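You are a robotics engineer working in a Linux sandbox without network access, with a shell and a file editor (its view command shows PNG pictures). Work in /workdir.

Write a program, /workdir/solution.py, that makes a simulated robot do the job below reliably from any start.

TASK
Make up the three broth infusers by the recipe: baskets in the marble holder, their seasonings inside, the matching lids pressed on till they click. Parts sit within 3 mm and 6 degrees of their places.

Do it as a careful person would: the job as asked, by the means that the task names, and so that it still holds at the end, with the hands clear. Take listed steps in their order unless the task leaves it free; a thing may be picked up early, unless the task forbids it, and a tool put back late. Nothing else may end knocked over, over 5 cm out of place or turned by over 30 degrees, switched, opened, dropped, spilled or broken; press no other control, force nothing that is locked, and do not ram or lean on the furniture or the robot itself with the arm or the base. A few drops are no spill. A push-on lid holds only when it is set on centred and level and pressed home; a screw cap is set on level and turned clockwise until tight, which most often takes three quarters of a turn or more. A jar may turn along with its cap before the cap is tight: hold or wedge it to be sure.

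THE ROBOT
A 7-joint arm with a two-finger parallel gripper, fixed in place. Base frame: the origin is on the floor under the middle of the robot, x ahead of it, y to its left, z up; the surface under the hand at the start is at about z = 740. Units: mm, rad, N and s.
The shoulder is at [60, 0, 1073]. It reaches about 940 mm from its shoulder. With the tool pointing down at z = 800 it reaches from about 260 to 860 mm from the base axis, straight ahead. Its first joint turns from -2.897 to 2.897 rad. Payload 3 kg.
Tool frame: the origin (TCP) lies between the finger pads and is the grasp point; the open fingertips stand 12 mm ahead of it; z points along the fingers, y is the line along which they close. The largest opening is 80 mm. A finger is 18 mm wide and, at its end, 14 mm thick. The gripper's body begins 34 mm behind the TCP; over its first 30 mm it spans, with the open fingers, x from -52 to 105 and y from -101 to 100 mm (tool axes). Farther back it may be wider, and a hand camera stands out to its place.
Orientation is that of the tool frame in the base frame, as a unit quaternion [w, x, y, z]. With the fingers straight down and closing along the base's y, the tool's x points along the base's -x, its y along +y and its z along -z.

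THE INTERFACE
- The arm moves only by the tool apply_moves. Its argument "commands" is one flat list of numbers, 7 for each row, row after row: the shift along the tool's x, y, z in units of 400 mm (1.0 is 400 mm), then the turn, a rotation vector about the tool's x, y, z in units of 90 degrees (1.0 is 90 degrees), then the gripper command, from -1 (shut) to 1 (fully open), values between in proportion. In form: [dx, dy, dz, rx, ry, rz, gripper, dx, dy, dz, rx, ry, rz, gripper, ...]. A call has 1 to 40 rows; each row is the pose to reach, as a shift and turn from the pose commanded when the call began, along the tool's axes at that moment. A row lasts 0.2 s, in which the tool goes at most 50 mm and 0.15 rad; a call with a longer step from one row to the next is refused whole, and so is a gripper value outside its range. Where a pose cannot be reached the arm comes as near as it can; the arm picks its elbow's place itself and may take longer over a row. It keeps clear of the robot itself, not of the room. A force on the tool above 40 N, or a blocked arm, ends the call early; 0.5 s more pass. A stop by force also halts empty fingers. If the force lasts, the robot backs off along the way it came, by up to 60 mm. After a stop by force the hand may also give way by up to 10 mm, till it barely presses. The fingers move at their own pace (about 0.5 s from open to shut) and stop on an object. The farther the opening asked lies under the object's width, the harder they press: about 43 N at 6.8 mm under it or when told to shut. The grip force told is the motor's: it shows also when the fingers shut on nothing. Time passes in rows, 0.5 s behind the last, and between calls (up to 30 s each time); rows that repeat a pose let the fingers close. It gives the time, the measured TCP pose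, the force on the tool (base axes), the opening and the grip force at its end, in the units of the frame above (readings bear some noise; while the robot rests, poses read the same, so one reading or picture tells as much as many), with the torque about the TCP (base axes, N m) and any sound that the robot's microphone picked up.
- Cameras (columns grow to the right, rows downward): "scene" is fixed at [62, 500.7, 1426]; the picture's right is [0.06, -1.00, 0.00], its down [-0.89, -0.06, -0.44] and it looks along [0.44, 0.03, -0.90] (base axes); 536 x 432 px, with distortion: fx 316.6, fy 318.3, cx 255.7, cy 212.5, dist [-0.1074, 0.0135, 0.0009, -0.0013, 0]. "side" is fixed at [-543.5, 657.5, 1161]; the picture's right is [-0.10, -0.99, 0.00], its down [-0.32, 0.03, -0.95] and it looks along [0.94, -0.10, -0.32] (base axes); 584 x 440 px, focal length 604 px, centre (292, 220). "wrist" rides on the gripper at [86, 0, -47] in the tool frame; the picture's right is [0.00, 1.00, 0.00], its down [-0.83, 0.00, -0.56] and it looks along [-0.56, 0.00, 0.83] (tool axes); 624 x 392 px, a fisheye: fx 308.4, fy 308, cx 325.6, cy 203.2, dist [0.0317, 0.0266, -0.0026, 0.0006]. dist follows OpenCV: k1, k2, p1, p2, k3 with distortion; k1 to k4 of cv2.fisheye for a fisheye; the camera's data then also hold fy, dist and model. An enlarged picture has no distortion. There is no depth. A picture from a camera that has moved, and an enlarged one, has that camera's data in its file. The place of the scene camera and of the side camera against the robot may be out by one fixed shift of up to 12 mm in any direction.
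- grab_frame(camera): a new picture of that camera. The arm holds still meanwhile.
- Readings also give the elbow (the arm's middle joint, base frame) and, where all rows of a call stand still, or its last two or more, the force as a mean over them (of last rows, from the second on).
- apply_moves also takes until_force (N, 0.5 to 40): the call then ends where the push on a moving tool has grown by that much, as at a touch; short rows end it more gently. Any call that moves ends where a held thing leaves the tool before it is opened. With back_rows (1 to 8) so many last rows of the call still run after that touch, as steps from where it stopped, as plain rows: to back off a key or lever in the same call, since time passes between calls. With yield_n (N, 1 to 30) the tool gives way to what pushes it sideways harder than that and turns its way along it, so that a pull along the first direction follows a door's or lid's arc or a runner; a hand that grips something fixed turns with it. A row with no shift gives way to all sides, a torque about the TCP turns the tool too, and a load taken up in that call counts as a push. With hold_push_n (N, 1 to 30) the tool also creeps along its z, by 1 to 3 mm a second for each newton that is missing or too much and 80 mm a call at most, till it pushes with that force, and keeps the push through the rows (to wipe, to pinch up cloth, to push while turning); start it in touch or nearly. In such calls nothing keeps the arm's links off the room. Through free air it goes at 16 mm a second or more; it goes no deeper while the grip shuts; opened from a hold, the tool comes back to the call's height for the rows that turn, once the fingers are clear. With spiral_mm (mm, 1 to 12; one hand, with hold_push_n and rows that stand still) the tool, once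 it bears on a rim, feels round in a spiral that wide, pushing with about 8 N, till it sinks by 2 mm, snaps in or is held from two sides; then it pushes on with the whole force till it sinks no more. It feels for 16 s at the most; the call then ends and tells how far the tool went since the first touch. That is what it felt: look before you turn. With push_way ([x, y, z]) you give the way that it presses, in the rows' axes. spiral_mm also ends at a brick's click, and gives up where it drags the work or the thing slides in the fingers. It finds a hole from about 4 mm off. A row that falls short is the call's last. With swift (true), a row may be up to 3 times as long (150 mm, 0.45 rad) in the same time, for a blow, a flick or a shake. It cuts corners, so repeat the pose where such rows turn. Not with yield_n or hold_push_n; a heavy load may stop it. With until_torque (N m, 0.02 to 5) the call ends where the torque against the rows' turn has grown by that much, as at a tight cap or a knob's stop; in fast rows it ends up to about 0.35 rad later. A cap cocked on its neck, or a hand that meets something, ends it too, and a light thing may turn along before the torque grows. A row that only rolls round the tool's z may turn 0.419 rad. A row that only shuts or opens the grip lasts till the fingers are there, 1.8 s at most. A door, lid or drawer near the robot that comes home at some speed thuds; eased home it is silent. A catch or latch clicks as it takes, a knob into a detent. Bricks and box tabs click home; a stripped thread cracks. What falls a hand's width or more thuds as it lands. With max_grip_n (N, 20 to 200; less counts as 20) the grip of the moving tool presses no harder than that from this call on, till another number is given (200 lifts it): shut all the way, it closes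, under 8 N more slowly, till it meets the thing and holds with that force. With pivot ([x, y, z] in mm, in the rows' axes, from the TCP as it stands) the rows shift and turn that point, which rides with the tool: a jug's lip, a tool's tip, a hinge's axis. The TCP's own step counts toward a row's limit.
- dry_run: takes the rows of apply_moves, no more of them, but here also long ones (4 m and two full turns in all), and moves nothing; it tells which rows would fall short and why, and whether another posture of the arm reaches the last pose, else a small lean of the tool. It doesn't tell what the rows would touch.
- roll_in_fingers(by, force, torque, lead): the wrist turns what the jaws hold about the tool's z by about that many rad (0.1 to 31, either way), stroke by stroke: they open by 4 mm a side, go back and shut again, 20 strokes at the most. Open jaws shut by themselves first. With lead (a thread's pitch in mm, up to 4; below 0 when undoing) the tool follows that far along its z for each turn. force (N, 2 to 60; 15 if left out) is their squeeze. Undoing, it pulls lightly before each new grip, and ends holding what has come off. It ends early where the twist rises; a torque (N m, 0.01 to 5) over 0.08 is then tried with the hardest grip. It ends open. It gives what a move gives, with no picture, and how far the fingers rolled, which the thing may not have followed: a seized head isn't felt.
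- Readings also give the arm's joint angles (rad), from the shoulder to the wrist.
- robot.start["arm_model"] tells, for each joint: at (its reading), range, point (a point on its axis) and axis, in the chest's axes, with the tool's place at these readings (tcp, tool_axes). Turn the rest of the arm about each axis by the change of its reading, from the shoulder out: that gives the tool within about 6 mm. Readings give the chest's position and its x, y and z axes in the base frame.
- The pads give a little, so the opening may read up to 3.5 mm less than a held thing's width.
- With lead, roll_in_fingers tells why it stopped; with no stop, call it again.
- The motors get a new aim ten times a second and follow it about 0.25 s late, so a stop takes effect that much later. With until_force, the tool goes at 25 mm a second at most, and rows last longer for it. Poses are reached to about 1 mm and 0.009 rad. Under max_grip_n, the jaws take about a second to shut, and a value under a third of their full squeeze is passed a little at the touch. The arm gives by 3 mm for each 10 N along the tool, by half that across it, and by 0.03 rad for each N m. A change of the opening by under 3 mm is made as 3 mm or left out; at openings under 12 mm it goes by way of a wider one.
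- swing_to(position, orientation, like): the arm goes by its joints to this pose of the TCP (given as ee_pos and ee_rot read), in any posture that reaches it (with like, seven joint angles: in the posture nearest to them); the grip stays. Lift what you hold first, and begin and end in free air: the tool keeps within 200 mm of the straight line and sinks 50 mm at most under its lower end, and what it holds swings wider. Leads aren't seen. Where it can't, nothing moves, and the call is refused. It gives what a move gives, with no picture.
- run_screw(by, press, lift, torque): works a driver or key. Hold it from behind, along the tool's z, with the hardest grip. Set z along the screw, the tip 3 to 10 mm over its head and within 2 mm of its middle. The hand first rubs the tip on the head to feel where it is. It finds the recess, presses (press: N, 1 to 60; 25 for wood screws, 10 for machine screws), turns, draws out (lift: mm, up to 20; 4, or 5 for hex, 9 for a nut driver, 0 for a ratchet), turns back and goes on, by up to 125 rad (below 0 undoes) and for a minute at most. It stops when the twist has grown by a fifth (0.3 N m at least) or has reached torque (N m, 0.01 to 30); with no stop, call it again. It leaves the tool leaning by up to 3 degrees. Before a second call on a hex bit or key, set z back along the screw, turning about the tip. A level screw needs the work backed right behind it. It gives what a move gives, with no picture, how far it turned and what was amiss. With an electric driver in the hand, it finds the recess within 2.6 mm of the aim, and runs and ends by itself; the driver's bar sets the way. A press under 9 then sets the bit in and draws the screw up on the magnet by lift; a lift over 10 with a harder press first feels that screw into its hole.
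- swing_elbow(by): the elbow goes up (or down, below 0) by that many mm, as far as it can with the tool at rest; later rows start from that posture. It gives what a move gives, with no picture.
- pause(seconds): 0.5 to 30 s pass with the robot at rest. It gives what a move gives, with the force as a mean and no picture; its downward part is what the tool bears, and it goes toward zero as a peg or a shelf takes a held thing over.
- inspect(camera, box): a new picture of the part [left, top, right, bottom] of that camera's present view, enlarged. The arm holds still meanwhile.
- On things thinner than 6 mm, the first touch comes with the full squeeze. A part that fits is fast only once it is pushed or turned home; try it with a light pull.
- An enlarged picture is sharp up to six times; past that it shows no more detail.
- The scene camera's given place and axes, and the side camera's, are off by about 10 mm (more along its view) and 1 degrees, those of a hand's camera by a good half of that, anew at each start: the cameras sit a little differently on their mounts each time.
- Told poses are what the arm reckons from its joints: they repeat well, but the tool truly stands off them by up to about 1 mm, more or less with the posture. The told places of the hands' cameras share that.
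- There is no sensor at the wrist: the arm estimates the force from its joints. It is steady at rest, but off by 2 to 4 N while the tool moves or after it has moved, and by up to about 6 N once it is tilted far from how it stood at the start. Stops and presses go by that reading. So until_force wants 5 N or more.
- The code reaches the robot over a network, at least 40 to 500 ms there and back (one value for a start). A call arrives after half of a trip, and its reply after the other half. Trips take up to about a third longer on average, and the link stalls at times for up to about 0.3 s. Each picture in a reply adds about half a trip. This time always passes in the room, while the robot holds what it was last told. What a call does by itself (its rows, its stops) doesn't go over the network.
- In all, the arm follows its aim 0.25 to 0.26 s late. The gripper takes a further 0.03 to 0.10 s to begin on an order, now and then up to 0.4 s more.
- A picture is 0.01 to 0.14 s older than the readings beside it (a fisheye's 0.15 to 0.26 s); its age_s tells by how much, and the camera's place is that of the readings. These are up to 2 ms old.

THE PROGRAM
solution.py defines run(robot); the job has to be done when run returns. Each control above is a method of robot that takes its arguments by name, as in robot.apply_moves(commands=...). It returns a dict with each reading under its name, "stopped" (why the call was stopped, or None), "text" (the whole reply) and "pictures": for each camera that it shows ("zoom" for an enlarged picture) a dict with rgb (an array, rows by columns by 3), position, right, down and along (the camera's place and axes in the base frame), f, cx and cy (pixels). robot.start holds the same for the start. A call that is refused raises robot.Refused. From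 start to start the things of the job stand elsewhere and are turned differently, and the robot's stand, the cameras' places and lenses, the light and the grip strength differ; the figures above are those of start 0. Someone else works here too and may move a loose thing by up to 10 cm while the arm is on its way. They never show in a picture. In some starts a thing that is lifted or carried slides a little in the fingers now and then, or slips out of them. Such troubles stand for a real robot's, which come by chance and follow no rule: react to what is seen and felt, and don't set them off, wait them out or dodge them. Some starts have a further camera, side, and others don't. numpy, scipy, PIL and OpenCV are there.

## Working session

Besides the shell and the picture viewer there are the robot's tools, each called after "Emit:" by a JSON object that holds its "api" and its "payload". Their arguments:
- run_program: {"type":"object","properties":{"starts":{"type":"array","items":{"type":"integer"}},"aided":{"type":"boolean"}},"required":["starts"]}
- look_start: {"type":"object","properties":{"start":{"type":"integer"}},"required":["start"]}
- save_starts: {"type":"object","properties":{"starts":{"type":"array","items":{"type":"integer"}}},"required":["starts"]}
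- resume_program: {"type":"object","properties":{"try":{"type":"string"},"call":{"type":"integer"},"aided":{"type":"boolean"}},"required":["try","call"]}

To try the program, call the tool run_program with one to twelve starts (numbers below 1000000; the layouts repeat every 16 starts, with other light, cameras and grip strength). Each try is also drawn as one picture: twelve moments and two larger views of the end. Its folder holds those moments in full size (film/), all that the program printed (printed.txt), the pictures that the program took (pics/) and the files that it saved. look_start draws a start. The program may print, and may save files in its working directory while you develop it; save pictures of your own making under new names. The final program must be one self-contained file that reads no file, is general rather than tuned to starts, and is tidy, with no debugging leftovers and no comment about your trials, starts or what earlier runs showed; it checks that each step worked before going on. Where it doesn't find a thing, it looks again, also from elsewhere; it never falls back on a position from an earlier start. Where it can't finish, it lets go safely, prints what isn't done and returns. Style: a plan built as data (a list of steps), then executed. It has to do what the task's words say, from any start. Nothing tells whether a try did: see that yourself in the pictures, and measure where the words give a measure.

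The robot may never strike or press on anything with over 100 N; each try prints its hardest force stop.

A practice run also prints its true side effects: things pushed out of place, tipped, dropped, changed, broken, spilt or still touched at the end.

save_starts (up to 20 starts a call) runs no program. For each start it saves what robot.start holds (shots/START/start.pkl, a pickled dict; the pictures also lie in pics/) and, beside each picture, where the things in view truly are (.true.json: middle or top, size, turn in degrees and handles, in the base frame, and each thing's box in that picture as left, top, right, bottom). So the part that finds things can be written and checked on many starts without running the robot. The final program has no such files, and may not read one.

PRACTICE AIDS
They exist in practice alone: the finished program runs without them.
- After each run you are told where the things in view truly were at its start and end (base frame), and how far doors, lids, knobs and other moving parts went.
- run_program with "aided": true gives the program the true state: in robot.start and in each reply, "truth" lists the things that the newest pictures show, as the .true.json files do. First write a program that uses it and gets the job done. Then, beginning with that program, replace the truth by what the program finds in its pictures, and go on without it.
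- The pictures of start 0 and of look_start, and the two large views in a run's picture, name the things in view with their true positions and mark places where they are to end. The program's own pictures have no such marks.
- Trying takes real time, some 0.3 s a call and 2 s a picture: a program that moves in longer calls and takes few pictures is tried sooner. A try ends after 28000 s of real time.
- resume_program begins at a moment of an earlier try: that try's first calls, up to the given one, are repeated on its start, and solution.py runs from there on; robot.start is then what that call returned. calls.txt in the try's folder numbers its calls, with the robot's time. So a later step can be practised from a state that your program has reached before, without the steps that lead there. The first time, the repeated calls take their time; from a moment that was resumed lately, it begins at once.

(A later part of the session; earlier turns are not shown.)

View /workdir/v/a.png

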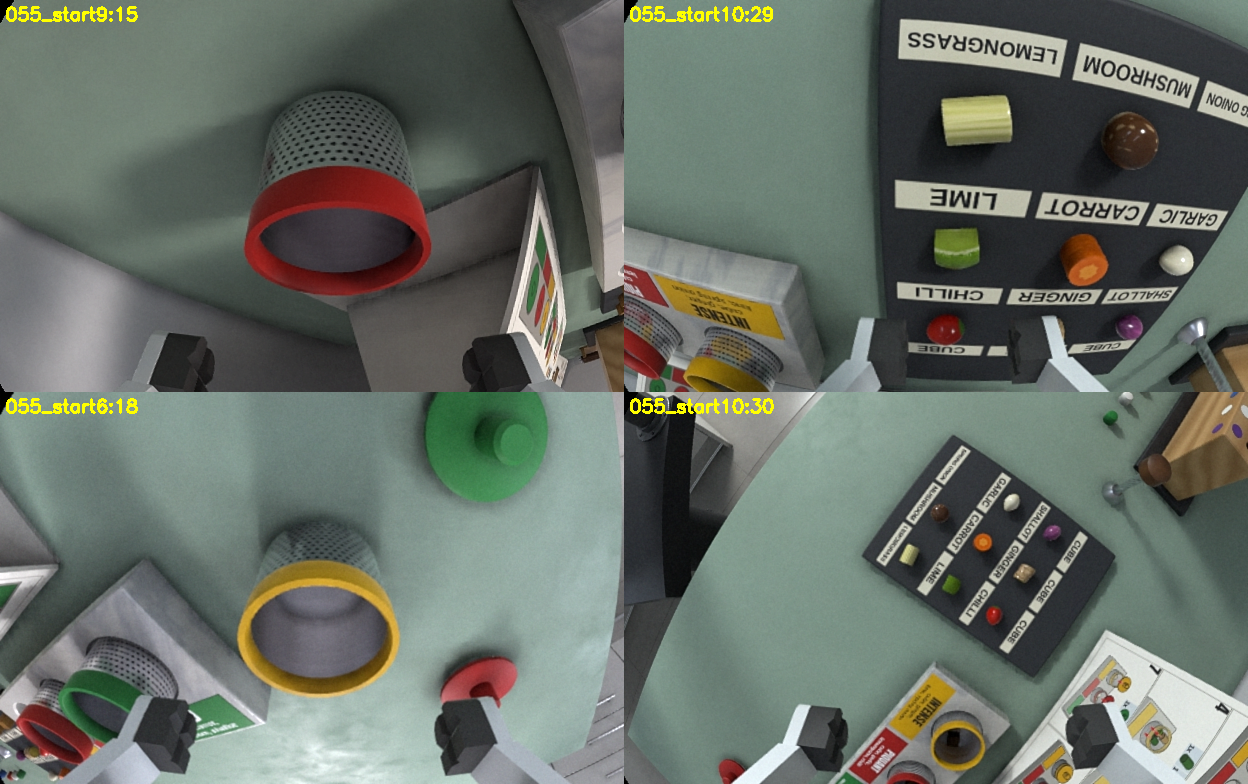

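```bash
cd /workdir && cat src/00_head.py && cat src/80_cook.py
```

```text
"""Makes up three broth infusers: baskets into the marble holder, seasonings in, lids on.

Everything is found with the hand camera. Lengths are in mm, angles in rad, forces in N.
"""
import itertools
import re
from dataclasses import dataclass, field

import cv2
import numpy as np
from scipy.ndimage import gaussian_filter1d
from scipy.optimize import least_squares
from scipy.spatial import cKDTree
from scipy.spatial.transform import Rotation


@dataclass(frozen=True)
class Step:
    action: str
    kind: str
    colour: str
    corner: tuple = (0, 0)

    def __str__(self):
        return f"{self.action} the {self.kind} of the {self.colour} infuser"


# The recipe card's steps. A corner is where the card draws a seasoning in its basket: (right, back).
COLOURS = ("green", "red", "yellow")
FILLINGS = {"yellow": ("spring onion", "lime", "ginger"),
            "red": ("chilli", "lemongrass", "garlic"),
            "green": ("shallot", "mushroom", "carrot")}
PLAN = [*(Step("seat", "basket", colour) for colour in COLOURS),
        *(Step("add", "cube", colour, (1, 1)) for colour in COLOURS),
        *(Step("add", kind, colour, corner) for colour, kinds in FILLINGS.items()
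          for kind, corner in zip(kinds, ((1, -1), (-1, -1), (-1, 1)))),
        *(Step("press", "lid", colour) for colour in COLOURS)]
ATTEMPTS = 5
HARDEST_PUSH = 32.0

# The arm and the hand. The hand's boxes are x, y and z ranges in the tool frame; a finger's y starts at its pad.
SHOULDER = np.array([60.0, 0.0, 1073.0])
UPPER_ARM, FOREARM, FOREARM_KINK = 326.6, 392.8, 0.212
WRIST_BACK, WRIST_ASIDE = 207.0, 88.0
STRETCH, ROLL, LEAST_BEND = (290.0, 717.5), (-2.0, 3.58), 0.3
HEADINGS = (-2.75, 3.6)
OPEN = 80.0
PAD_MIDDLE, PAD_HALF = 3.0, 9.0
FINGER_BOXES = (((-9, 9), (0, 14), (-6, 12)), ((-10.5, 10.5), (6, 26), (-34, -6)))
BODY_BOXES = (((-18.5, 18.5), (-102, 102), (-112, -34)), ((-52, -29), (-18, 18), (-87, -43)),
              ((74, 116), (-16, 16), (-85, -54)), ((84, 104), (-16, 16), (-54, -42)),
              ((-45, 45), (-90, 105), (-170, -112)), ((-60, 60), (-60, 60), (-260, -170)))
CAMERA_AT = np.array([85.8, 0.0, -47.6])
CAMERA_AXES = np.array([[0.0, -0.8277, -0.5612], [1.0, 0.0, 0.0], [0.0, -0.5612, 0.8277]])

# The kit. The holder's frame lies on its top, in the middle well.
TABLE = 740.0
BOARD_TOP, HOLDER_TOP, WELL_FLOOR = TABLE + 12, TABLE + 30, TABLE + 10
HOLDER_U, HOLDER_V = (-141.0, 141.0), (-73.0, 49.0)
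WELL_U = {"yellow": -92.0, "red": 0.0, "green": 92.0}
LABEL_V, LABEL_HALF = -54.0, np.array([42.8, 17.25, 0.0])
CARD_LEAN, CARD_WIDTH, CARD_LENGTH = np.radians(30), 420.0, 305.0
CLUTTER_HEIGHT = 125.0
# Coloured rims: radius, depth and facing (out or in) of each wall; height of the rim's top over the foot.
RIMS = {"basket": ((29.3, 11.5, 1), (26.5, 7.2, -1)), "lid": ((29.5, 3.0, 1),)}
RIM_HEIGHT = {"basket": 55.0, "lid": 10.0}
KNOB_WIDTH, KNOB_HEIGHT = 16.0, 20.0
# Shape, size and shade (log of red/green, of blue/green and of lightness, all against the marble).
SEASONINGS = {
    "cube": ("block", (15, 15, 15), (0.33, -0.67, -0.9)),
    "ginger": ("log", (22, 18, 15), (0.16, -0.27, -0.4)),
    "lime": ("block", (18, 18, 17), (-0.28, -1.12, -1.06)),
    "spring onion": ("log", (22, 16, 15), (-0.5, -0.6, -1.0)),
    "garlic": ("egg", (24, 17, 15), (0.02, -0.08, 0.0)),
    "lemongrass": ("log", (22, 16, 15), (0.02, -0.38, -0.15)),
    "chilli": ("egg", (22, 18, 17), (1.35, -0.18, -1.15)),
    "carrot": ("drum", (20, 20, 15), (0.7, -1.08, -0.75)),
    "mushroom": ("egg", (21, 21, 16), (0.33, -0.23, -1.29)),
    "shallot": ("egg", (24, 16, 16), (0.61, 0.52, -0.75)),
}
ROUND_ABOUT = {"block": ([0], [1], [2]), "log": ([0], [1, 2]), "drum": ([0, 1], [2]), "egg": ([0, 1, 2],)}
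GROUNDS = {"board": (-0.03, 0.07, -1.25), "table": (-0.15, -0.08, -0.4), "shadow": (-0.14, -0.07, -1.0),
           "marble": (0.0, 0.0, -0.2), "print": (0.0, -0.03, -0.75)}
SOFT = ("mushroom",)
PALE = ("garlic", "marble", "print")

# Clearances that the planner tells apart, and the height over a grip from which the hand looks at it.
MARGINS, HOVER = (1.5, 6.0, 12.0, 20.0), 45.0
# The greatest tilt of the tool towards the camera's side at which the camera still looks down on what is gripped.
STEEPEST_LOOK = 0.35
# Views of the holder: target in its frame, turn from its back, tilt and distance.
HOLDER_VIEWS = (((0, -35, 0), -1.3, 0.0, 300), ((40, 30, 10), 0.0, 0.1, 350), ((-90, 30, 10), 0.0, 0.1, 350),
                ((0, -70, 0), 0.0, -0.3, 230), ((0, -35, 0), 1.3, 0.0, 300), ((20, -35, 0), 2.2, -0.3, 280),
                ((0, -10, 0), 3.0, -0.45, 280))
# Places to look down on, in the holder's frame.
LOOKOUTS = ((270, -130), (270, 60), (-290, -70), (0, -170), (200, -320), (430, -60), (-250, -290), (-460, -120))


# ---------------------------------------------------------------- looking and handling

class Cook:
    """Looks round the table and carries out the steps."""

    def __init__(self, robot):
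        self.robot, self.arm = robot, Arm(robot)
        self.mount, self.white, self.room = np.zeros(6), None, None
        self.wanted = [(step.kind, step.colour if step.kind in RIMS else "") for step in PLAN]
        self.held = self.taken = self.last_seen = None
        self.well_poses, self.insides, self.clicked = {}, {}, set()

    # ------------------------------------------------------------ looking

    def look(self):
        view = View(self.robot.grab_frame(camera="wrist")["pictures"]["wrist"], self.mount)
        if self.mount.any():
            for points in finger_points(self.arm.opening, 10.0):
                view.hide(self.arm.pose.world(points))
        return view

    def look_from(self, pose):
        self.arm.go(pose, settle=3)
        return self.look()

    def viewpoint(self, target, height, tilts=(-0.55,)):
        """The pose that has the camera as nearly straight over the target as the arm can get."""
        outward, choices = unit(azimuth(target)), []
        for pull, tilt, yaw in itertools.product(range(0, 240, 30), tilts, yaws(target, np.pi / 6, self.arm.aim.yaw)):
            pose = Pose.putting(CAMERA_AT, target + [*(-pull * outward), height], yaw, tilt * unit(yaw) + pull / height / 2 * outward)
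            choices.append((pose, pull / 20 + 0.3 * pose.turn_to(self.arm.aim)))
        return self.room.chart().roomiest(choices, OPEN, "look")

    def look_down(self, target, height):
        self.travel(self.viewpoint(target, height), self.room.chart(), OPEN)
        return self.look()

    def look_at_well(self, colour):
        """A close picture of a well, each time from the same pose."""
        if colour not in self.well_poses:
            self.well_poses[colour] = self.viewpoint(self.room.well(colour), 150, (-0.55, -0.35))
        self.travel(self.well_poses[colour], self.room.chart(), OPEN)
        return self.look()

    def find_holder(self):
        start = azimuth(self.arm.aim.at)
        for turn in (0.0, -0.6, -1.2, 0.6):
            heading = start + turn
            holder = spot_holder(self.look_from(Pose(np.r_[SHOULDER[:2] + 430 * unit(heading), 1080], heading)))
            if holder:
                return holder
        raise Trouble("the holder is not to be seen")

    def calibrate(self, holder):
        """Pictures the holder from all round, which fixes both its place and the camera's. Returns the pictures."""
        views, frames = [], []
        for target, turn, tilt, distance in HOLDER_VIEWS:
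            yaw = holder.angle + np.pi / 2 + turn
            pose = Pose.putting(CAMERA_AT + distance * CAMERA_AXES[:, 2], holder.world(target), yaw, tilt * unit(yaw))
            view = self.look_from(pose) if pose.reachable() else None
            rough = view and spot_holder(view)
            if rough:
                views.append(view)
                frames.append(fit_holder(view, rough, (8, 4)))
        if len(views) < 4:
            raise Trouble("the holder is not to be seen well enough")
        for _ in range(2):
            mount, holder = calibrate(views, frames)
            frames = [fit_holder(view, holder, (4, 3)) for view in views]
        self.mount, self.room = mount, Room(holder)
        marble = holder.world([[[u, v, 0] for u in (-132, -46, 46, 132) for v in range(-28, 40, 4)]])
        self.white = np.nanmedian(np.vstack([view.colours(marble) for view in views]), (0, 1))
        return views

    def survey(self):
        """Finds the holder, the card, the board and the loose things."""
        views = self.calibrate(self.find_holder())
        room = self.room
        room.card = find_card(views, room.holder.frame)
        if not room.card:
            raise Trouble("the recipe card is not to be seen")
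        for lookout in self.lookouts():
            view = self.look_down(lookout, 340)
            board = None if room.board else find_board(view, self.white)
            room.board = room.board or board
            self.notice(view, lookout, 260)
            if board:
                beyond = 1.5 * board.frame.origin - 0.5 * room.holder.frame.origin
                self.note_clutter([view, self.look_down(beyond, 340)])
            if room.board and len(room.loose) >= len(self.wanted):
                return
        if not room.board:
            raise Trouble("the board is not to be seen")

    def lookouts(self):
        return [self.room.holder.frame.world([u, v, TABLE - HOLDER_TOP]) for u, v in LOOKOUTS]

    def note_clutter(self, views):
        room = self.room
        sheet = on_card(*np.meshgrid(np.linspace(-CARD_WIDTH - 5, 5, 20), np.linspace(-5, CARD_LENGTH, 20)))
        known = [room.card.frame.world(sheet.reshape(-1, 3)),
                 *(slab.frame.world(box_points((slab.u, slab.v, (TABLE - slab.frame.origin[2], 0)), 20))
                   for slab in (room.holder, room.board)),
                 *(np.vstack([thing.foot, thing.foot + up(thing.height + 10)]) for thing in room.loose)]
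        for view, points in itertools.product(views, known):
            view.hide(points)
        room.clutter = cKDTree(find_clutter(views, self.white, room.board.frame.origin, 360))

    def sightings(self, view, middle, reach):
        """The things still wanted that a picture shows round the middle."""
        room = self.room
        for kind, colour in {name for name in self.wanted if name[0] in RIMS}:
            for guess in spot_rims(view, kind, colour, np.array([*middle[:2], TABLE + RIM_HEIGHT[kind]]), reach):
                guess = room.rest(view, guess, RIM_HEIGHT[kind])
                top, share = (None, 0) if guess is None else fit_rim(view, kind, colour, guess, 5.0)
                if share > 0.7 and np.linalg.norm(top - view.level(top, guess[2])) < 0.07 * np.linalg.norm(top - view.at):
                    yield Thing(kind, colour, view.level(top, guess[2]), misfit=1 - share)
        for kind, guess in spot_seasonings(view, self.white, np.array([*middle[:2], BOARD_TOP + 8]), reach):
            guess = room.rest(view, guess, SEASONINGS[kind][1][2] / 2)
            if (kind, "") in self.wanted and guess is not None and room.may_be_food(view, guess):
                found = fit_seasoning(view, self.white, kind, guess)
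                if found:
                    yield Thing(kind, "", *found)

    def notice(self, view, middle, reach):
        """Brings the list of loose things up to date with a picture. Returns those seen in it."""
        known, seen, kept = self.room.loose, list(self.sightings(view, middle, reach)), []
        doubts = {thing: thing.misfit - 0.5 * any(other.name == thing.name and thing.overlaps(other) for other in known)
                  for thing in seen}
        for thing in known:
            if apart(thing.at, middle) > reach - 10 or np.isnan(view.colours(thing.foot[None] + up(thing.height))).any():
                doubts[thing] = thing.misfit + 0.5
        for thing in sorted(doubts, key=doubts.get):
            alike = sum(other.name == thing.name for other in kept)
            if alike < self.wanted.count(thing.name) and not any(map(thing.overlaps, kept)):
                kept.append(thing)
        self.room.loose = kept
        return seen

    def locate(self, kind, colour):
        """The known things of that kind; if there are none, looks for them, first where one was lost."""
        places = self.lookouts()
        if self.last_seen is not None:
            lost = np.array([*self.last_seen[:2], TABLE])
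            places = [lost, *(lost + 110 * circle(3)), *sorted(places, key=lambda place: apart(place, lost))]
        for place in [None, *places]:
            if place is not None:
                self.notice(self.look_down(place, 370), place, 260)
            known = [thing for thing in self.room.loose if thing.name == (kind, colour)]
            if known:
                return known
        raise Trouble(f"the {kind} is not to be seen")

    # ------------------------------------------------------------ moving and gripping

    def travel(self, goal, chart, jaws=None, shunned=()):
        arm = self.arm
        load = self.held.load if self.held else np.zeros((0, 3))
        way = chart.route(arm.aim, goal, max(jaws or 0.0, arm.opening), load, shunned)
        arm.raise_elbow()
        arm.go(*way, jaws=jaws, step=25.0 if self.held else 45.0, settle=3)

    def approach(self, kind, colour):
        """Hovers over a thing till a picture from there, or two from close by, confirm its place.
        Returns it with the pose to grip it."""
        arm, room, seen, earlier = self.arm, self.room, [], []
        for _ in range(6):
            thing = min(self.locate(kind, colour),
                        key=lambda thing: (thing not in seen, apart(thing.at, room.holder.frame.origin)))
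            self.last_seen = thing.at
            choices = [(pose, cost + 0.25 * pose.turn_to(arm.aim)) for pose, cost in grips(thing)]
            grip = room.chart(without=thing).roomiest(choices, thing.jaws, f"grip the {kind}")
            hover = grip.shifted(up(HOVER)) if grip.tilt < STEEPEST_LOOK else self.viewpoint(thing.at, 170)
            there = np.linalg.norm(hover.at - arm.aim.at) < 15 and hover.turn_to(arm.aim) < 0.4
            if thing in seen and (there or any(other.name == thing.name and apart(other.at, thing.at) < 5 for other in earlier)):
                return Held(thing, grip)
            self.travel(hover, room.chart(), thing.jaws if grip.tilt < STEEPEST_LOOK else OPEN)
            earlier, seen = seen, self.notice(self.look(), thing.at, 90)
        raise Trouble(f"the {kind} can't be made out from close by")

    def fetch(self, kind, colour):
        arm, held = self.arm, self.approach(kind, colour)
        self.travel(held.grip.shifted(up(HOVER)), self.room.chart(), held.thing.jaws)
        self.room.loose.remove(held.thing)
        limit = 200.0 if kind in SOFT else 20.0 if kind in SEASONINGS else 40.0
        arm.go(held.grip, step=5.0, settle=2, until_force=8.0, max_grip_n=limit)
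        self.held = self.taken = held
        if kind not in SOFT:
            arm.go(arm.aim, jaws=0.0)
        elif not arm.pinch(held.thing.width):
            self.release()
        self.check_grip()
        arm.go(held.grip.shifted(up(HOVER)), step=12.0)

    def holding(self):
        """Whether the thing taken is in the fingers. A pinch on soft food is too light to tell by its force."""
        arm, thing = self.arm, self.held and self.held.thing
        return (thing and abs(arm.opening - thing.width) < 9
                and (thing.kind in SOFT or arm.reply["grasp_force"] > 3.0))

    def check_grip(self):
        if not self.holding():
            raise Trouble("it is not in the fingers")

    def carry(self, place, hover, heading=None):
        """Takes the held thing to that height over the place. Returns the tool's yaw for setting it down."""
        yaw = self.yaw_for(place, heading)
        self.haul(self.held.pose_for(place + up(hover), yaw), place)
        return yaw

    def yaw_for(self, place, heading=None):
        held, choices = self.held, []
        for yaw in yaws(place, np.pi / 12, held.grip.yaw):
            pose = held.pose_for(place, yaw)
            askew = 0.0 if heading is None else held.askew(yaw, heading)
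            choices.append((pose, 0.25 * pose.turn_to(self.arm.aim) + askew))
        return self.room.chart().roomiest(choices, held.thing.width + 14, f"set the {held.thing.kind} down").yaw

    def haul(self, goal, place):
        """Travels with the held thing, but not over any open basket other than one at the place."""
        shunned = [basket.at for colour, basket in self.room.baskets.items()
                   if colour not in self.room.lids and apart(basket.at, place) > 30]
        self.travel(goal, self.room.chart(), shunned=shunned)
        self.check_grip()

    def show_lid(self, place):
        """Holds the lid near the place, where the camera sees nothing of its colour behind it."""
        held, room, yaw = self.held, self.room, self.yaw_for(place)
        label = room.holder.frame.world(box_points(np.c_[-LABEL_HALF, LABEL_HALF], 10) + [WELL_U[held.thing.colour], LABEL_V, 0])
        alike = np.vstack([label, place + 30 * circle(24), place + 30 * circle(24) - up(15)])
        chart, choices = room.chart(), []
        for aside in np.vstack([reach * circle(12) for reach in (50, 70, 90, 110, 130)]):
            spot = place + aside + up(45)
            pose = held.pose_for(spot, yaw)
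            camera = pose.world(CAMERA_AT)
            behind = camera + (alike - camera) * (spot[2] - camera[2]) / (alike[:, 2:] - camera[2])
            if (apart(behind, spot).min() > 40 and chart.clearance([pose], held.load) > MARGINS[1]
                    and all(apart(pose.at, basket.at) > 60 for colour, basket in room.baskets.items() if colour not in room.lids)):
                choices.append((pose, (apart(spot, place) + 0.3 * apart(spot, self.arm.aim.at)) / 40))
        self.haul(chart.roomiest(choices, KNOB_WIDTH, "look at the lid"), place)

    def measure_held(self):
        """Sees how the basket or lid now sits in the fingers."""
        thing, pose = self.held.thing, self.arm.pose
        expected = pose.world(self.held.grip.local(thing.at))
        top, slant, share = fit_held(self.look(), thing.kind, thing.colour, expected, pose)
        print("   held", (top - expected).round(1), np.degrees(slant).round(1), round(share, 2))
        if share > 0.45:
            upright = rotation(-slant) if np.linalg.norm(slant) > 0.05 else np.eye(3)
            self.held = Held(Thing(thing.kind, thing.colour, pose.at + upright @ (top - pose.at)),
                             Pose.of(pose.at, upright @ pose.axes, pose.yaw))

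    def release(self):
        arm = self.arm
        arm.move(arm.aim, jaws=max(arm.opening, self.held.thing.width if self.held else 0) + 12, settle=1)
        self.held = None
        arm.go(arm.aim.shifted(up(HOVER)), step=15.0)

    def recover(self):
        """Puts back what is still held, and lifts the hand clear."""
        arm = self.arm
        if self.holding():
            try:
                arm.go(arm.aim.shifted(up(20)), step=10.0)
                place, yaw = self.taken.thing.at, self.taken.grip.yaw
                self.travel(self.held.pose_for(place + up(HOVER), yaw), self.room.chart())
            except Trouble as trouble:
                print(f"The {self.held.thing.kind} goes down where it is: {trouble}.")
            foot = arm.aim.world(self.held.load)[:, 2].min()
            if self.holding():
                arm.move(arm.aim.shifted(up(TABLE - 2 - foot)), step=5.0, until_force=6.0)
        if self.held:
            self.last_seen = arm.aim.at
            self.release()
        arm.move(arm.aim.raised_to(max(arm.aim.at[2], TABLE + 100)), step=15.0)

    # ------------------------------------------------------------ the steps and their checks

    def seat(self, step):
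        arm, well, depth = self.arm, self.room.well(step.colour), HOLDER_TOP - WELL_FLOOR
        self.fetch(step.kind, step.colour)
        for _ in range(3):
            yaw = self.carry(well, depth + 16)
            if self.held.grip.tilt < STEEPEST_LOOK:
                self.measure_held()
            seated = self.held.pose_for(well, yaw)
            arm.go(seated.shifted(up(depth + 6)), step=6.0, settle=2)
            arm.sink_to(seated, 5.0)
            print("   seat dz", (arm.pose.at - seated.at).round(1))
            if arm.pose.at[2] < seated.at[2] + 5:
                return self.release()
            arm.go(seated.shifted(up(depth + 16)), step=6.0)
        raise Trouble("the basket does not go into its well")

    def seated(self, step):
        """Whether the basket is in its well. Notes its place and how it looks inside."""
        well, view = self.room.well(step.colour), self.look_at_well(step.colour)
        top, share = fit_rim(view, "basket", step.colour, well, 4.0)
        print("   basket", self.room.holder.frame.local(top).round(1), round(share, 2))
        if share < 0.7 or apart(top, well) > 3 or abs(top[2] - well[2]) > 7:
            return False
        self.room.baskets[step.colour] = Thing("basket", step.colour, view.level(top, well[2]))
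        self.insides[step.colour] = inside(view, self.white, view.level(top, well[2]))
        return True

    def add(self, step):
        arm, holder = self.arm, self.room.holder.frame
        self.fetch(step.kind, "")
        corner = Frame(self.room.baskets[step.colour].at, holder.angle).world([*np.multiply(step.corner, 7.0), 0])
        place = corner + up(self.held.thing.height + 0.3)
        yaw = self.carry(place, 18, holder.angle + np.pi / 2)
        arm.go(self.held.pose_for(place, yaw), step=5.0, settle=2, until_force=8.0)
        self.release()

    def added(self, step):
        before = self.insides[step.colour]
        if not self.seated(step):
            raise Trouble(f"the {step.colour} basket has left its well")
        print("   changed", changed_area(before, self.insides[step.colour]))
        return changed_area(before, self.insides[step.colour]) > 60

    def press(self, step):
        arm, place = self.arm, self.room.lid_place(step.colour)
        self.fetch(step.kind, step.colour)
        for _ in range(3):
            self.show_lid(place)
            self.measure_held()
            closed = self.held.pose_for(place, self.carry(place, 25))
            arm.go(closed.shifted(up(12)), step=6.0, settle=2)
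            if arm.press_home(closed):
                self.clicked.add(step.colour)
                return self.release()
            arm.go(closed.shifted(up(25)), step=6.0)
        raise Trouble("the lid does not click")

    def pressed(self, step):
        if step.colour not in self.clicked:
            return False
        place = self.room.lid_place(step.colour)
        top, share = fit_rim(self.look_at_well(step.colour), "lid", step.colour, place, 4.0)
        print("   lid", (top - place).round(1), round(share, 2))
        if share < 0.7 or apart(top, place) > 3:
            return False
        self.room.lids[step.colour] = Thing("lid", step.colour, place)
        return True

    def carry_out(self, step):
        """Tries a step till its check is passed. Returns whether it was."""
        do, check = {"seat": (self.seat, self.seated), "add": (self.add, self.added),
                     "press": (self.press, self.pressed)}[step.action]
        for _ in range(ATTEMPTS):
            self.taken = None
            try:
                do(step)
            except Trouble as trouble:
                print(f"Could not {step}: {trouble}.")
                self.recover()
            if self.taken and check(step):
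                self.wanted.pop(0)
                return True
        return False


def run(robot):
    cook, steps = Cook(robot), list(PLAN)
    try:
        cook.survey()
        while steps and cook.carry_out(steps[0]):
            steps.pop(0)
    except (Trouble, robot.Refused) as trouble:
        print(f"Stopped: {trouble}.")
    cook.recover()
    for step in steps:
        print(f"Not done: {step}.")
```

```bash
cd /workdir && cat src/70_space.py && cat src/20_arm.py
```

```text
# ---------------------------------------------------------------- what stands where, and ways past it

@dataclass(eq=False)
class Thing:
    """A loose thing: at is the middle of a seasoning, or of the top of a basket's or lid's rim."""
    kind: str
    colour: str
    at: np.ndarray
    heading: float = 0.0
    misfit: float = 0.0

    @property
    def name(self):
        return self.kind, self.colour

    @property
    def width(self):
        """What the fingers span."""
        return {"basket": 2 * RIMS["basket"][0][0], "lid": KNOB_WIDTH}.get(self.kind) or SEASONINGS[self.kind][1][1]

    @property
    def jaws(self):
        """The opening with which the fingers go round it."""
        return self.width + 17

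    @property
    def height(self):
        """How far at lies over the foot."""
        return RIM_HEIGHT.get(self.kind) or SEASONINGS[self.kind][1][2] / 2

    @property
    def period(self):
        """The least turn after which it looks the same; a small one for round things."""
        shape, (length, width, _), _ = SEASONINGS.get(self.kind, ("drum", (0, 0, 0), None))
        return np.pi if length > width else np.pi / 2 if shape == "block" else np.pi / 12

    @property
    def tiers(self):
        """Upright cylinders that cover it: radius, and top over at."""
        if self.kind in SEASONINGS:
            return [(np.hypot(*SEASONINGS[self.kind][1][:2]) / 2 - 1, self.height + 2)]
        return [(RIMS[self.kind][0][0], 0.0)] + [(KNOB_WIDTH / 2, KNOB_HEIGHT)] * (self.kind == "lid")

    @property
    def foot(self):
        return self.at + circle(16) * self.tiers[0][0] - up(self.height)

    def overlaps(self, other):
        return apart(self.at, other.at) < max(self.tiers[0][0], other.tiers[0][0], 12.0)


@dataclass
class Held:
    """A thing in the fingers: with the tool at grip, it is upright at its place."""
    thing: Thing
    grip: Pose

    @property
    def load(self):
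        """Its foot in the tool frame."""
        return self.grip.local(self.thing.foot)

    def pose_for(self, place, yaw):
        lean = rotation(up(yaw - self.grip.yaw))[:2, :2] @ self.grip.lean
        return Pose.putting(self.grip.local(self.thing.at), place, yaw, lean)

    def askew(self, yaw, heading):
        """How far from the heading the thing lies when the tool has that yaw."""
        turns = 2 * np.pi / self.thing.period
        return abs(wrap((self.thing.heading + yaw - self.grip.yaw - heading) * turns)) / turns


class Room:
    """The kit on the table."""

    def __init__(self, holder):
        self.holder = Slab(holder, HOLDER_U, HOLDER_V)
        self.card = self.board = None
        self.clutter = cKDTree(np.zeros((0, 3)))
        self.loose, self.baskets, self.lids = [], {}, {}

    def well(self, colour):
        """Where the top of that basket's rim belongs."""
        return self.holder.frame.world([WELL_U[colour], 0, WELL_FLOOR + RIM_HEIGHT["basket"] - HOLDER_TOP])

    def lid_place(self, colour):
        return self.baskets[colour].at + up(RIMS["lid"][0][1])

    def rest(self, view, point, height):
        """Where a thing seen at the point stands, given the point's height over its foot.
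        None if what is seen there is the card or clutter."""
        seen = view.level(point, np.arange(TABLE, TABLE + 260, 3)[:, None])
        under = self.card.frame.local(seen)
        if (self.card.covers(seen) & (under[:, 2] * np.tan(CARD_LEAN) < under[:, 1]) & (seen[:, 2] > point[2] - 8)).any():
            return None
        for basket in self.baskets.values():
            place = view.level(point, basket.at[2] + height)
            if apart(place, basket.at) < 22:
                return place
        for slab in (self.holder, self.board):
            place = slab and view.level(point, slab.frame.origin[2] + height)
            if slab and slab.covers(place):
                return place
        return None if self.clutter.query(seen)[0].min() < 3 else view.level(point, TABLE + height)

    def may_be_food(self, view, place):
        """Whether what is seen at the place is near the board or the holder, and neither a label nor in a basket."""
        if not self.board or not (self.board.covers(place, 100) or self.holder.covers(place, 250)):
            return False
        aside = self.holder.frame.local(view.level(place, HOLDER_TOP)) - [0, LABEL_V, 0]
        for colour, u in WELL_U.items():
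            if (np.abs(aside - [u, 0, 0]) < LABEL_HALF + 1).all() and tint(view.colours(place[None, None]), colour) > 0.2:
                return False
        return all(apart(view.level(place, basket.at[2]), basket.at) > 28 for basket in self.baskets.values())

    def chart(self, without=None):
        frame, half, cell = self.holder.frame, np.array([700.0, 460.0]), 2.0
        cells = frame.grid(half, cell)
        heights = np.full(cells.shape[:2], TABLE, np.float32)
        for slab in filter(None, (self.board, self.holder)):
            heights[slab.covers(cells)] = slab.frame.origin[2]
        if self.card:
            under = self.card.covers(cells, 3.0)
            heights[under] = TABLE + np.maximum(self.card.frame.local(cells[under])[:, 1], 3) / np.tan(CARD_LEAN)
        chart = Chart(frame, half, cell, heights, self.clutter)
        for thing in (*self.loose, *self.baskets.values(), *self.lids.values()):
            for radius, top in thing.tiers if thing is not without else ():
                row, column = chart.cells(thing.at)
                window = np.s_[max(row - 20, 0):row + 21, max(column - 20, 0):column + 21]
                np.maximum(heights[window], thing.at[2] + top, out=heights[window],
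                           where=apart(cells[window], thing.at) <= radius)
        chart.layers = [cv2.dilate(heights, disc(margin / cell)) + margin for margin in MARGINS]
        return chart


@dataclass
class Chart:
    """The heights of the kit on the table, copies of them swollen by each of the margins, and the clutter's points."""
    frame: Frame
    half: np.ndarray
    cell: float
    heights: np.ndarray
    clutter: cKDTree
    layers: list = None

    def cells(self, points):
        u, v = np.moveaxis(np.round((self.frame.local(points)[..., :2] + self.half) / self.cell).astype(int), -1, 0)
        return np.clip(v, 0, self.heights.shape[0] - 1), np.clip(u, 0, self.heights.shape[1] - 1)

    def clearance(self, poses, points):
        """The largest of the margins that the tool frame points keep in all the poses."""
        places = np.vstack([pose.world(points) for pose in poses])
        cells, gap = self.cells(places), self.clutter.query(places, distance_upper_bound=MARGINS[-1])[0].min()
        return max([0.0] + [margin for margin, layer in zip(MARGINS, self.layers)
                            if margin <= gap and (places[:, 2] >= layer[cells]).all()])

    def cramp(self, pose, opening):
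        """A cost for how tight a pose and the way down to it are for the arm and the hand; infinite if it can't be taken."""
        poses = [pose.shifted(up(rise)) for rise in np.linspace(0, HOVER, 5)]
        body = poses[0].reachable() and poses[-1].reachable() and self.clearance(poses, BODY_POINTS)
        if not body or not self.clearance(poses, np.vstack(finger_points(opening))):
            return np.inf
        wound_up = pose.yaw - azimuth(pose.at) < ROLL[0] + 0.15
        return 12 / body + max(0.0, pose.posture()[0] - 690) / 25 + 3 * wound_up

    def roomiest(self, choices, opening, what):
        return cheapest(choices, lambda pose: self.cramp(pose, opening), f"no room to {what}")

    def route(self, start, goal, opening, load, shunned):
        """The corners of a short, low way. load are points of a held thing; it isn't carried over the shunned places."""
        def length(way):
            return sum(np.linalg.norm(b.at - a.at) for a, b in zip([start, *way], way))

        def risk(way):
            poses = [pose for a, b in zip([start, *way], way) for pose in a.line_to(b, 10.0, 0.08)]
            kept = self.clearance(poses[::5], hand) and self.clearance(poses, hand)
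            if not kept or not all(pose.reachable() for pose in poses[4:]):
                return np.inf
            over = any(apart(pose.at, place) < 50 for pose in poses for place in shunned)
            return 500 * (max(0.0, margin / kept - 1) + over)

        hand = np.vstack([BODY_POINTS, *finger_points(opening, 10.0), load])
        margin = min(MARGINS[2], self.clearance([start], hand), self.clearance([goal], hand))
        low, high = sorted((start.at[2], goal.at[2]))
        detours = [end + way * reach for way in circle(10)
                   for end, reach in ((start.at, 75), (start.at, 150), (goal.at, 75), (goal.at, 150), ((start.at + goal.at) / 2, 180))]
        ways = [[goal]]
        for z in (low, high, high + 30, high + 80, high + 160):
            first, last = start.raised_to(z), goal.raised_to(max(z, goal.at[2]))
            ways.append([first, last, goal])
            for detour in detours:
                between = first.towards(last, apart(detour, start.at) / (apart(detour, start.at) + apart(detour, goal.at)))
                between.at = np.array([*detour[:2], z])
                ways += [[first, between, last, goal], [first, between, between.raised_to(last.at[2]), last, goal]]
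        return cheapest([(way, length(way)) for way in ways], risk, "no clear way")


def cheapest(choices, surcharge, failure):
    """Of (choice, cost) pairs, the choice for which the cost and its surcharge together are least."""
    best, least = None, np.inf
    for choice, cost in sorted(choices, key=lambda pair: pair[1]):
        total = cost + surcharge(choice) if cost < least else np.inf
        if total < least:
            best, least = choice, total
    if best is None:
        raise Trouble(failure)
    return best


def grips(thing):
    """The tool poses from which the pads can close on a thing, each with a cost for how far it is from square and upright."""
    twists = 0.15 * np.arange(-3, 4) if thing.period > 2 else 0.15 * np.arange(-5, 6) if thing.period > 1 else (0, 0.13)
    lists = (0.0, -0.15, 0.15) if thing.kind in SEASONINGS else (0.0,)
    floor = thing.at[2] - (0.0 if thing.kind == "lid" else thing.height)
    for tilt, twist, aside in itertools.product(0.1 * np.arange(-9, 9), twists, lists):
        lowest = floor + 2.2 + PAD_HALF * (np.cos(tilt) + abs(np.sin(tilt))) + abs(aside) * (thing.width / 2 + 14)
        middle = np.array([*thing.at[:2], max(lowest, thing.at[2] - RIMS["basket"][0][1] / 2)])
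        for yaw in yaws(thing.at, thing.period, thing.heading + twist):
            cost = 2.5 * abs(tilt) + 3 * (tilt > STEEPEST_LOOK) + 3 * abs(twist) * (thing.period > 1) + 15 * abs(aside)
            yield Pose.putting(up(PAD_MIDDLE), middle, yaw, tilt * unit(yaw) + aside * unit(yaw + np.pi / 2)), cost


# ---------------------------------------------------------------- the arm

class Trouble(Exception):
    """A step did not go as planned."""


class Arm:
    """Moves the tool through absolute poses and keeps the last readings."""

    def __init__(self, robot):
        self.robot = robot
        self.reply = robot.start
        self.jaws, self.clicks = OPEN, 0
        self.aim = Pose(np.zeros(3), azimuth(robot.start["ee_pos"]))
        self.aim = self.pose

    @property
    def pose(self):
        w, x, y, z = self.reply["ee_rot"]
        return Pose.of(self.reply["ee_pos"], Rotation.from_quat([x, y, z, w]).as_matrix(), self.aim.yaw)

    @property
    def opening(self):
        return self.reply["opening"]

    def send(self, rows, pressing=False, **options):
        """One call. Returns whether it ran to its end. A pressing arm gives way, so its pose doesn't tell its aim."""
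        axes, commands = self.aim.axes, []
        for row in rows:
            turn = Rotation.from_matrix(axes.T @ row.axes).as_rotvec()
            commands += [*((row.at - self.aim.at) @ axes / 400), *(turn / (np.pi / 2)), self.jaws / 40 - 1]
        self.reply = self.robot.apply_moves(commands=[float(value) for value in commands], **options)
        self.clicks += bool(re.search("heard.*(snap|click)", self.reply["text"]))
        arrived = not self.reply["stopped"] and "out of reach" not in self.reply["text"]
        self.aim = rows[-1] if pressing and arrived else self.pose
        return arrived

    def move(self, *goals, jaws=None, step=45.0, settle=0, **options):
        """Goes through the goals in straight lines. Returns whether it arrived."""
        self.jaws = self.jaws if jaws is None else float(np.clip(jaws, 0, OPEN))
        rows = [row for start, goal in zip((self.aim, *goals), goals) for row in start.line_to(goal, step)]
        rows += rows[-1:] * settle
        while rows:
            count = next((k for k, row in enumerate(rows[:40]) if self.aim.turn_to(row) > 2.5), 40)
            if not self.send(rows[:count], **options):
                return False
            rows = rows[count:]
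        return True

    def pinch(self, width):
        """Closes on soft food, a millimetre farther at each try, till it is just held. Returns whether it is.

        The jaws step by whole millimetres, by three at least, and bite if they end well over the opening asked.
        So they open between the tries, and are asked for a little more than the opening that they will reach."""
        stop = width - 0.3
        while stop > width - 6:
            stop, forces = self.opening - round(self.opening - stop), []
            for _ in range(2):
                self.go(self.aim, jaws=stop + 0.35)
                forces.append(self.reply["grasp_force"])
            if np.mean(forces) > 0.33:
                return True
            self.go(self.aim, jaws=stop + 4)
            stop -= 1
        return False

    def sink_to(self, goal, slack):
        """Lowers a held part to a touch; if that is over the goal by more than the slack, feels round for the way in."""
        self.move(goal.shifted(up(-3)), step=3.0, until_force=8.0)
        if self.pose.at[2] > goal.at[2] + slack:
            self.move(self.aim, settle=1, hold_push_n=10.0, spiral_mm=4.0, push_way=(up(-1) @ self.aim.axes).tolist())

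    def press_home(self, goal):
        """Sets a held part on and pushes harder by steps till it clicks, then eases off. Returns whether it clicked."""
        free, clicks = self.reply["wrist_force"][2], self.clicks
        self.sink_to(goal, 2.5)
        for _ in range(12):
            print("   lid dz", (self.pose.at - goal.at).round(1), round(self.reply["wrist_force"][2] - free))
            if self.clicks > clicks or self.reply["wrist_force"][2] - free > HARDEST_PUSH:
                break
            self.move(self.aim.shifted(up(-3)), step=1.5, pressing=True)
        self.move(self.aim.raised_to(self.pose.at[2]), step=4.0)
        return self.clicks > clicks

    def raise_elbow(self):
        """The elbow drifts sideways over many moves, which costs reach."""
        if abs(self.reply["joint angles"][2]) > 0.5:
            self.reply = self.robot.swing_elbow(by=200.0)

    def go(self, *goals, **options):
        """A move that has to arrive."""
        if not self.move(*goals, **options):
            raise Trouble(self.reply["stopped"] or "the arm fell short")


def finger_points(opening, spacing=5.0):
    """Points on each box of each finger, in the tool frame."""
    return [(box_points(box, spacing) + [0, opening / 2, 0]) * [1, side, 1] for box in FINGER_BOXES for side in (1, -1)]


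BODY_POINTS = np.vstack([box_points(box, 14.0 if box[2][1] > -100 else 30.0) for box in BODY_BOXES])
```

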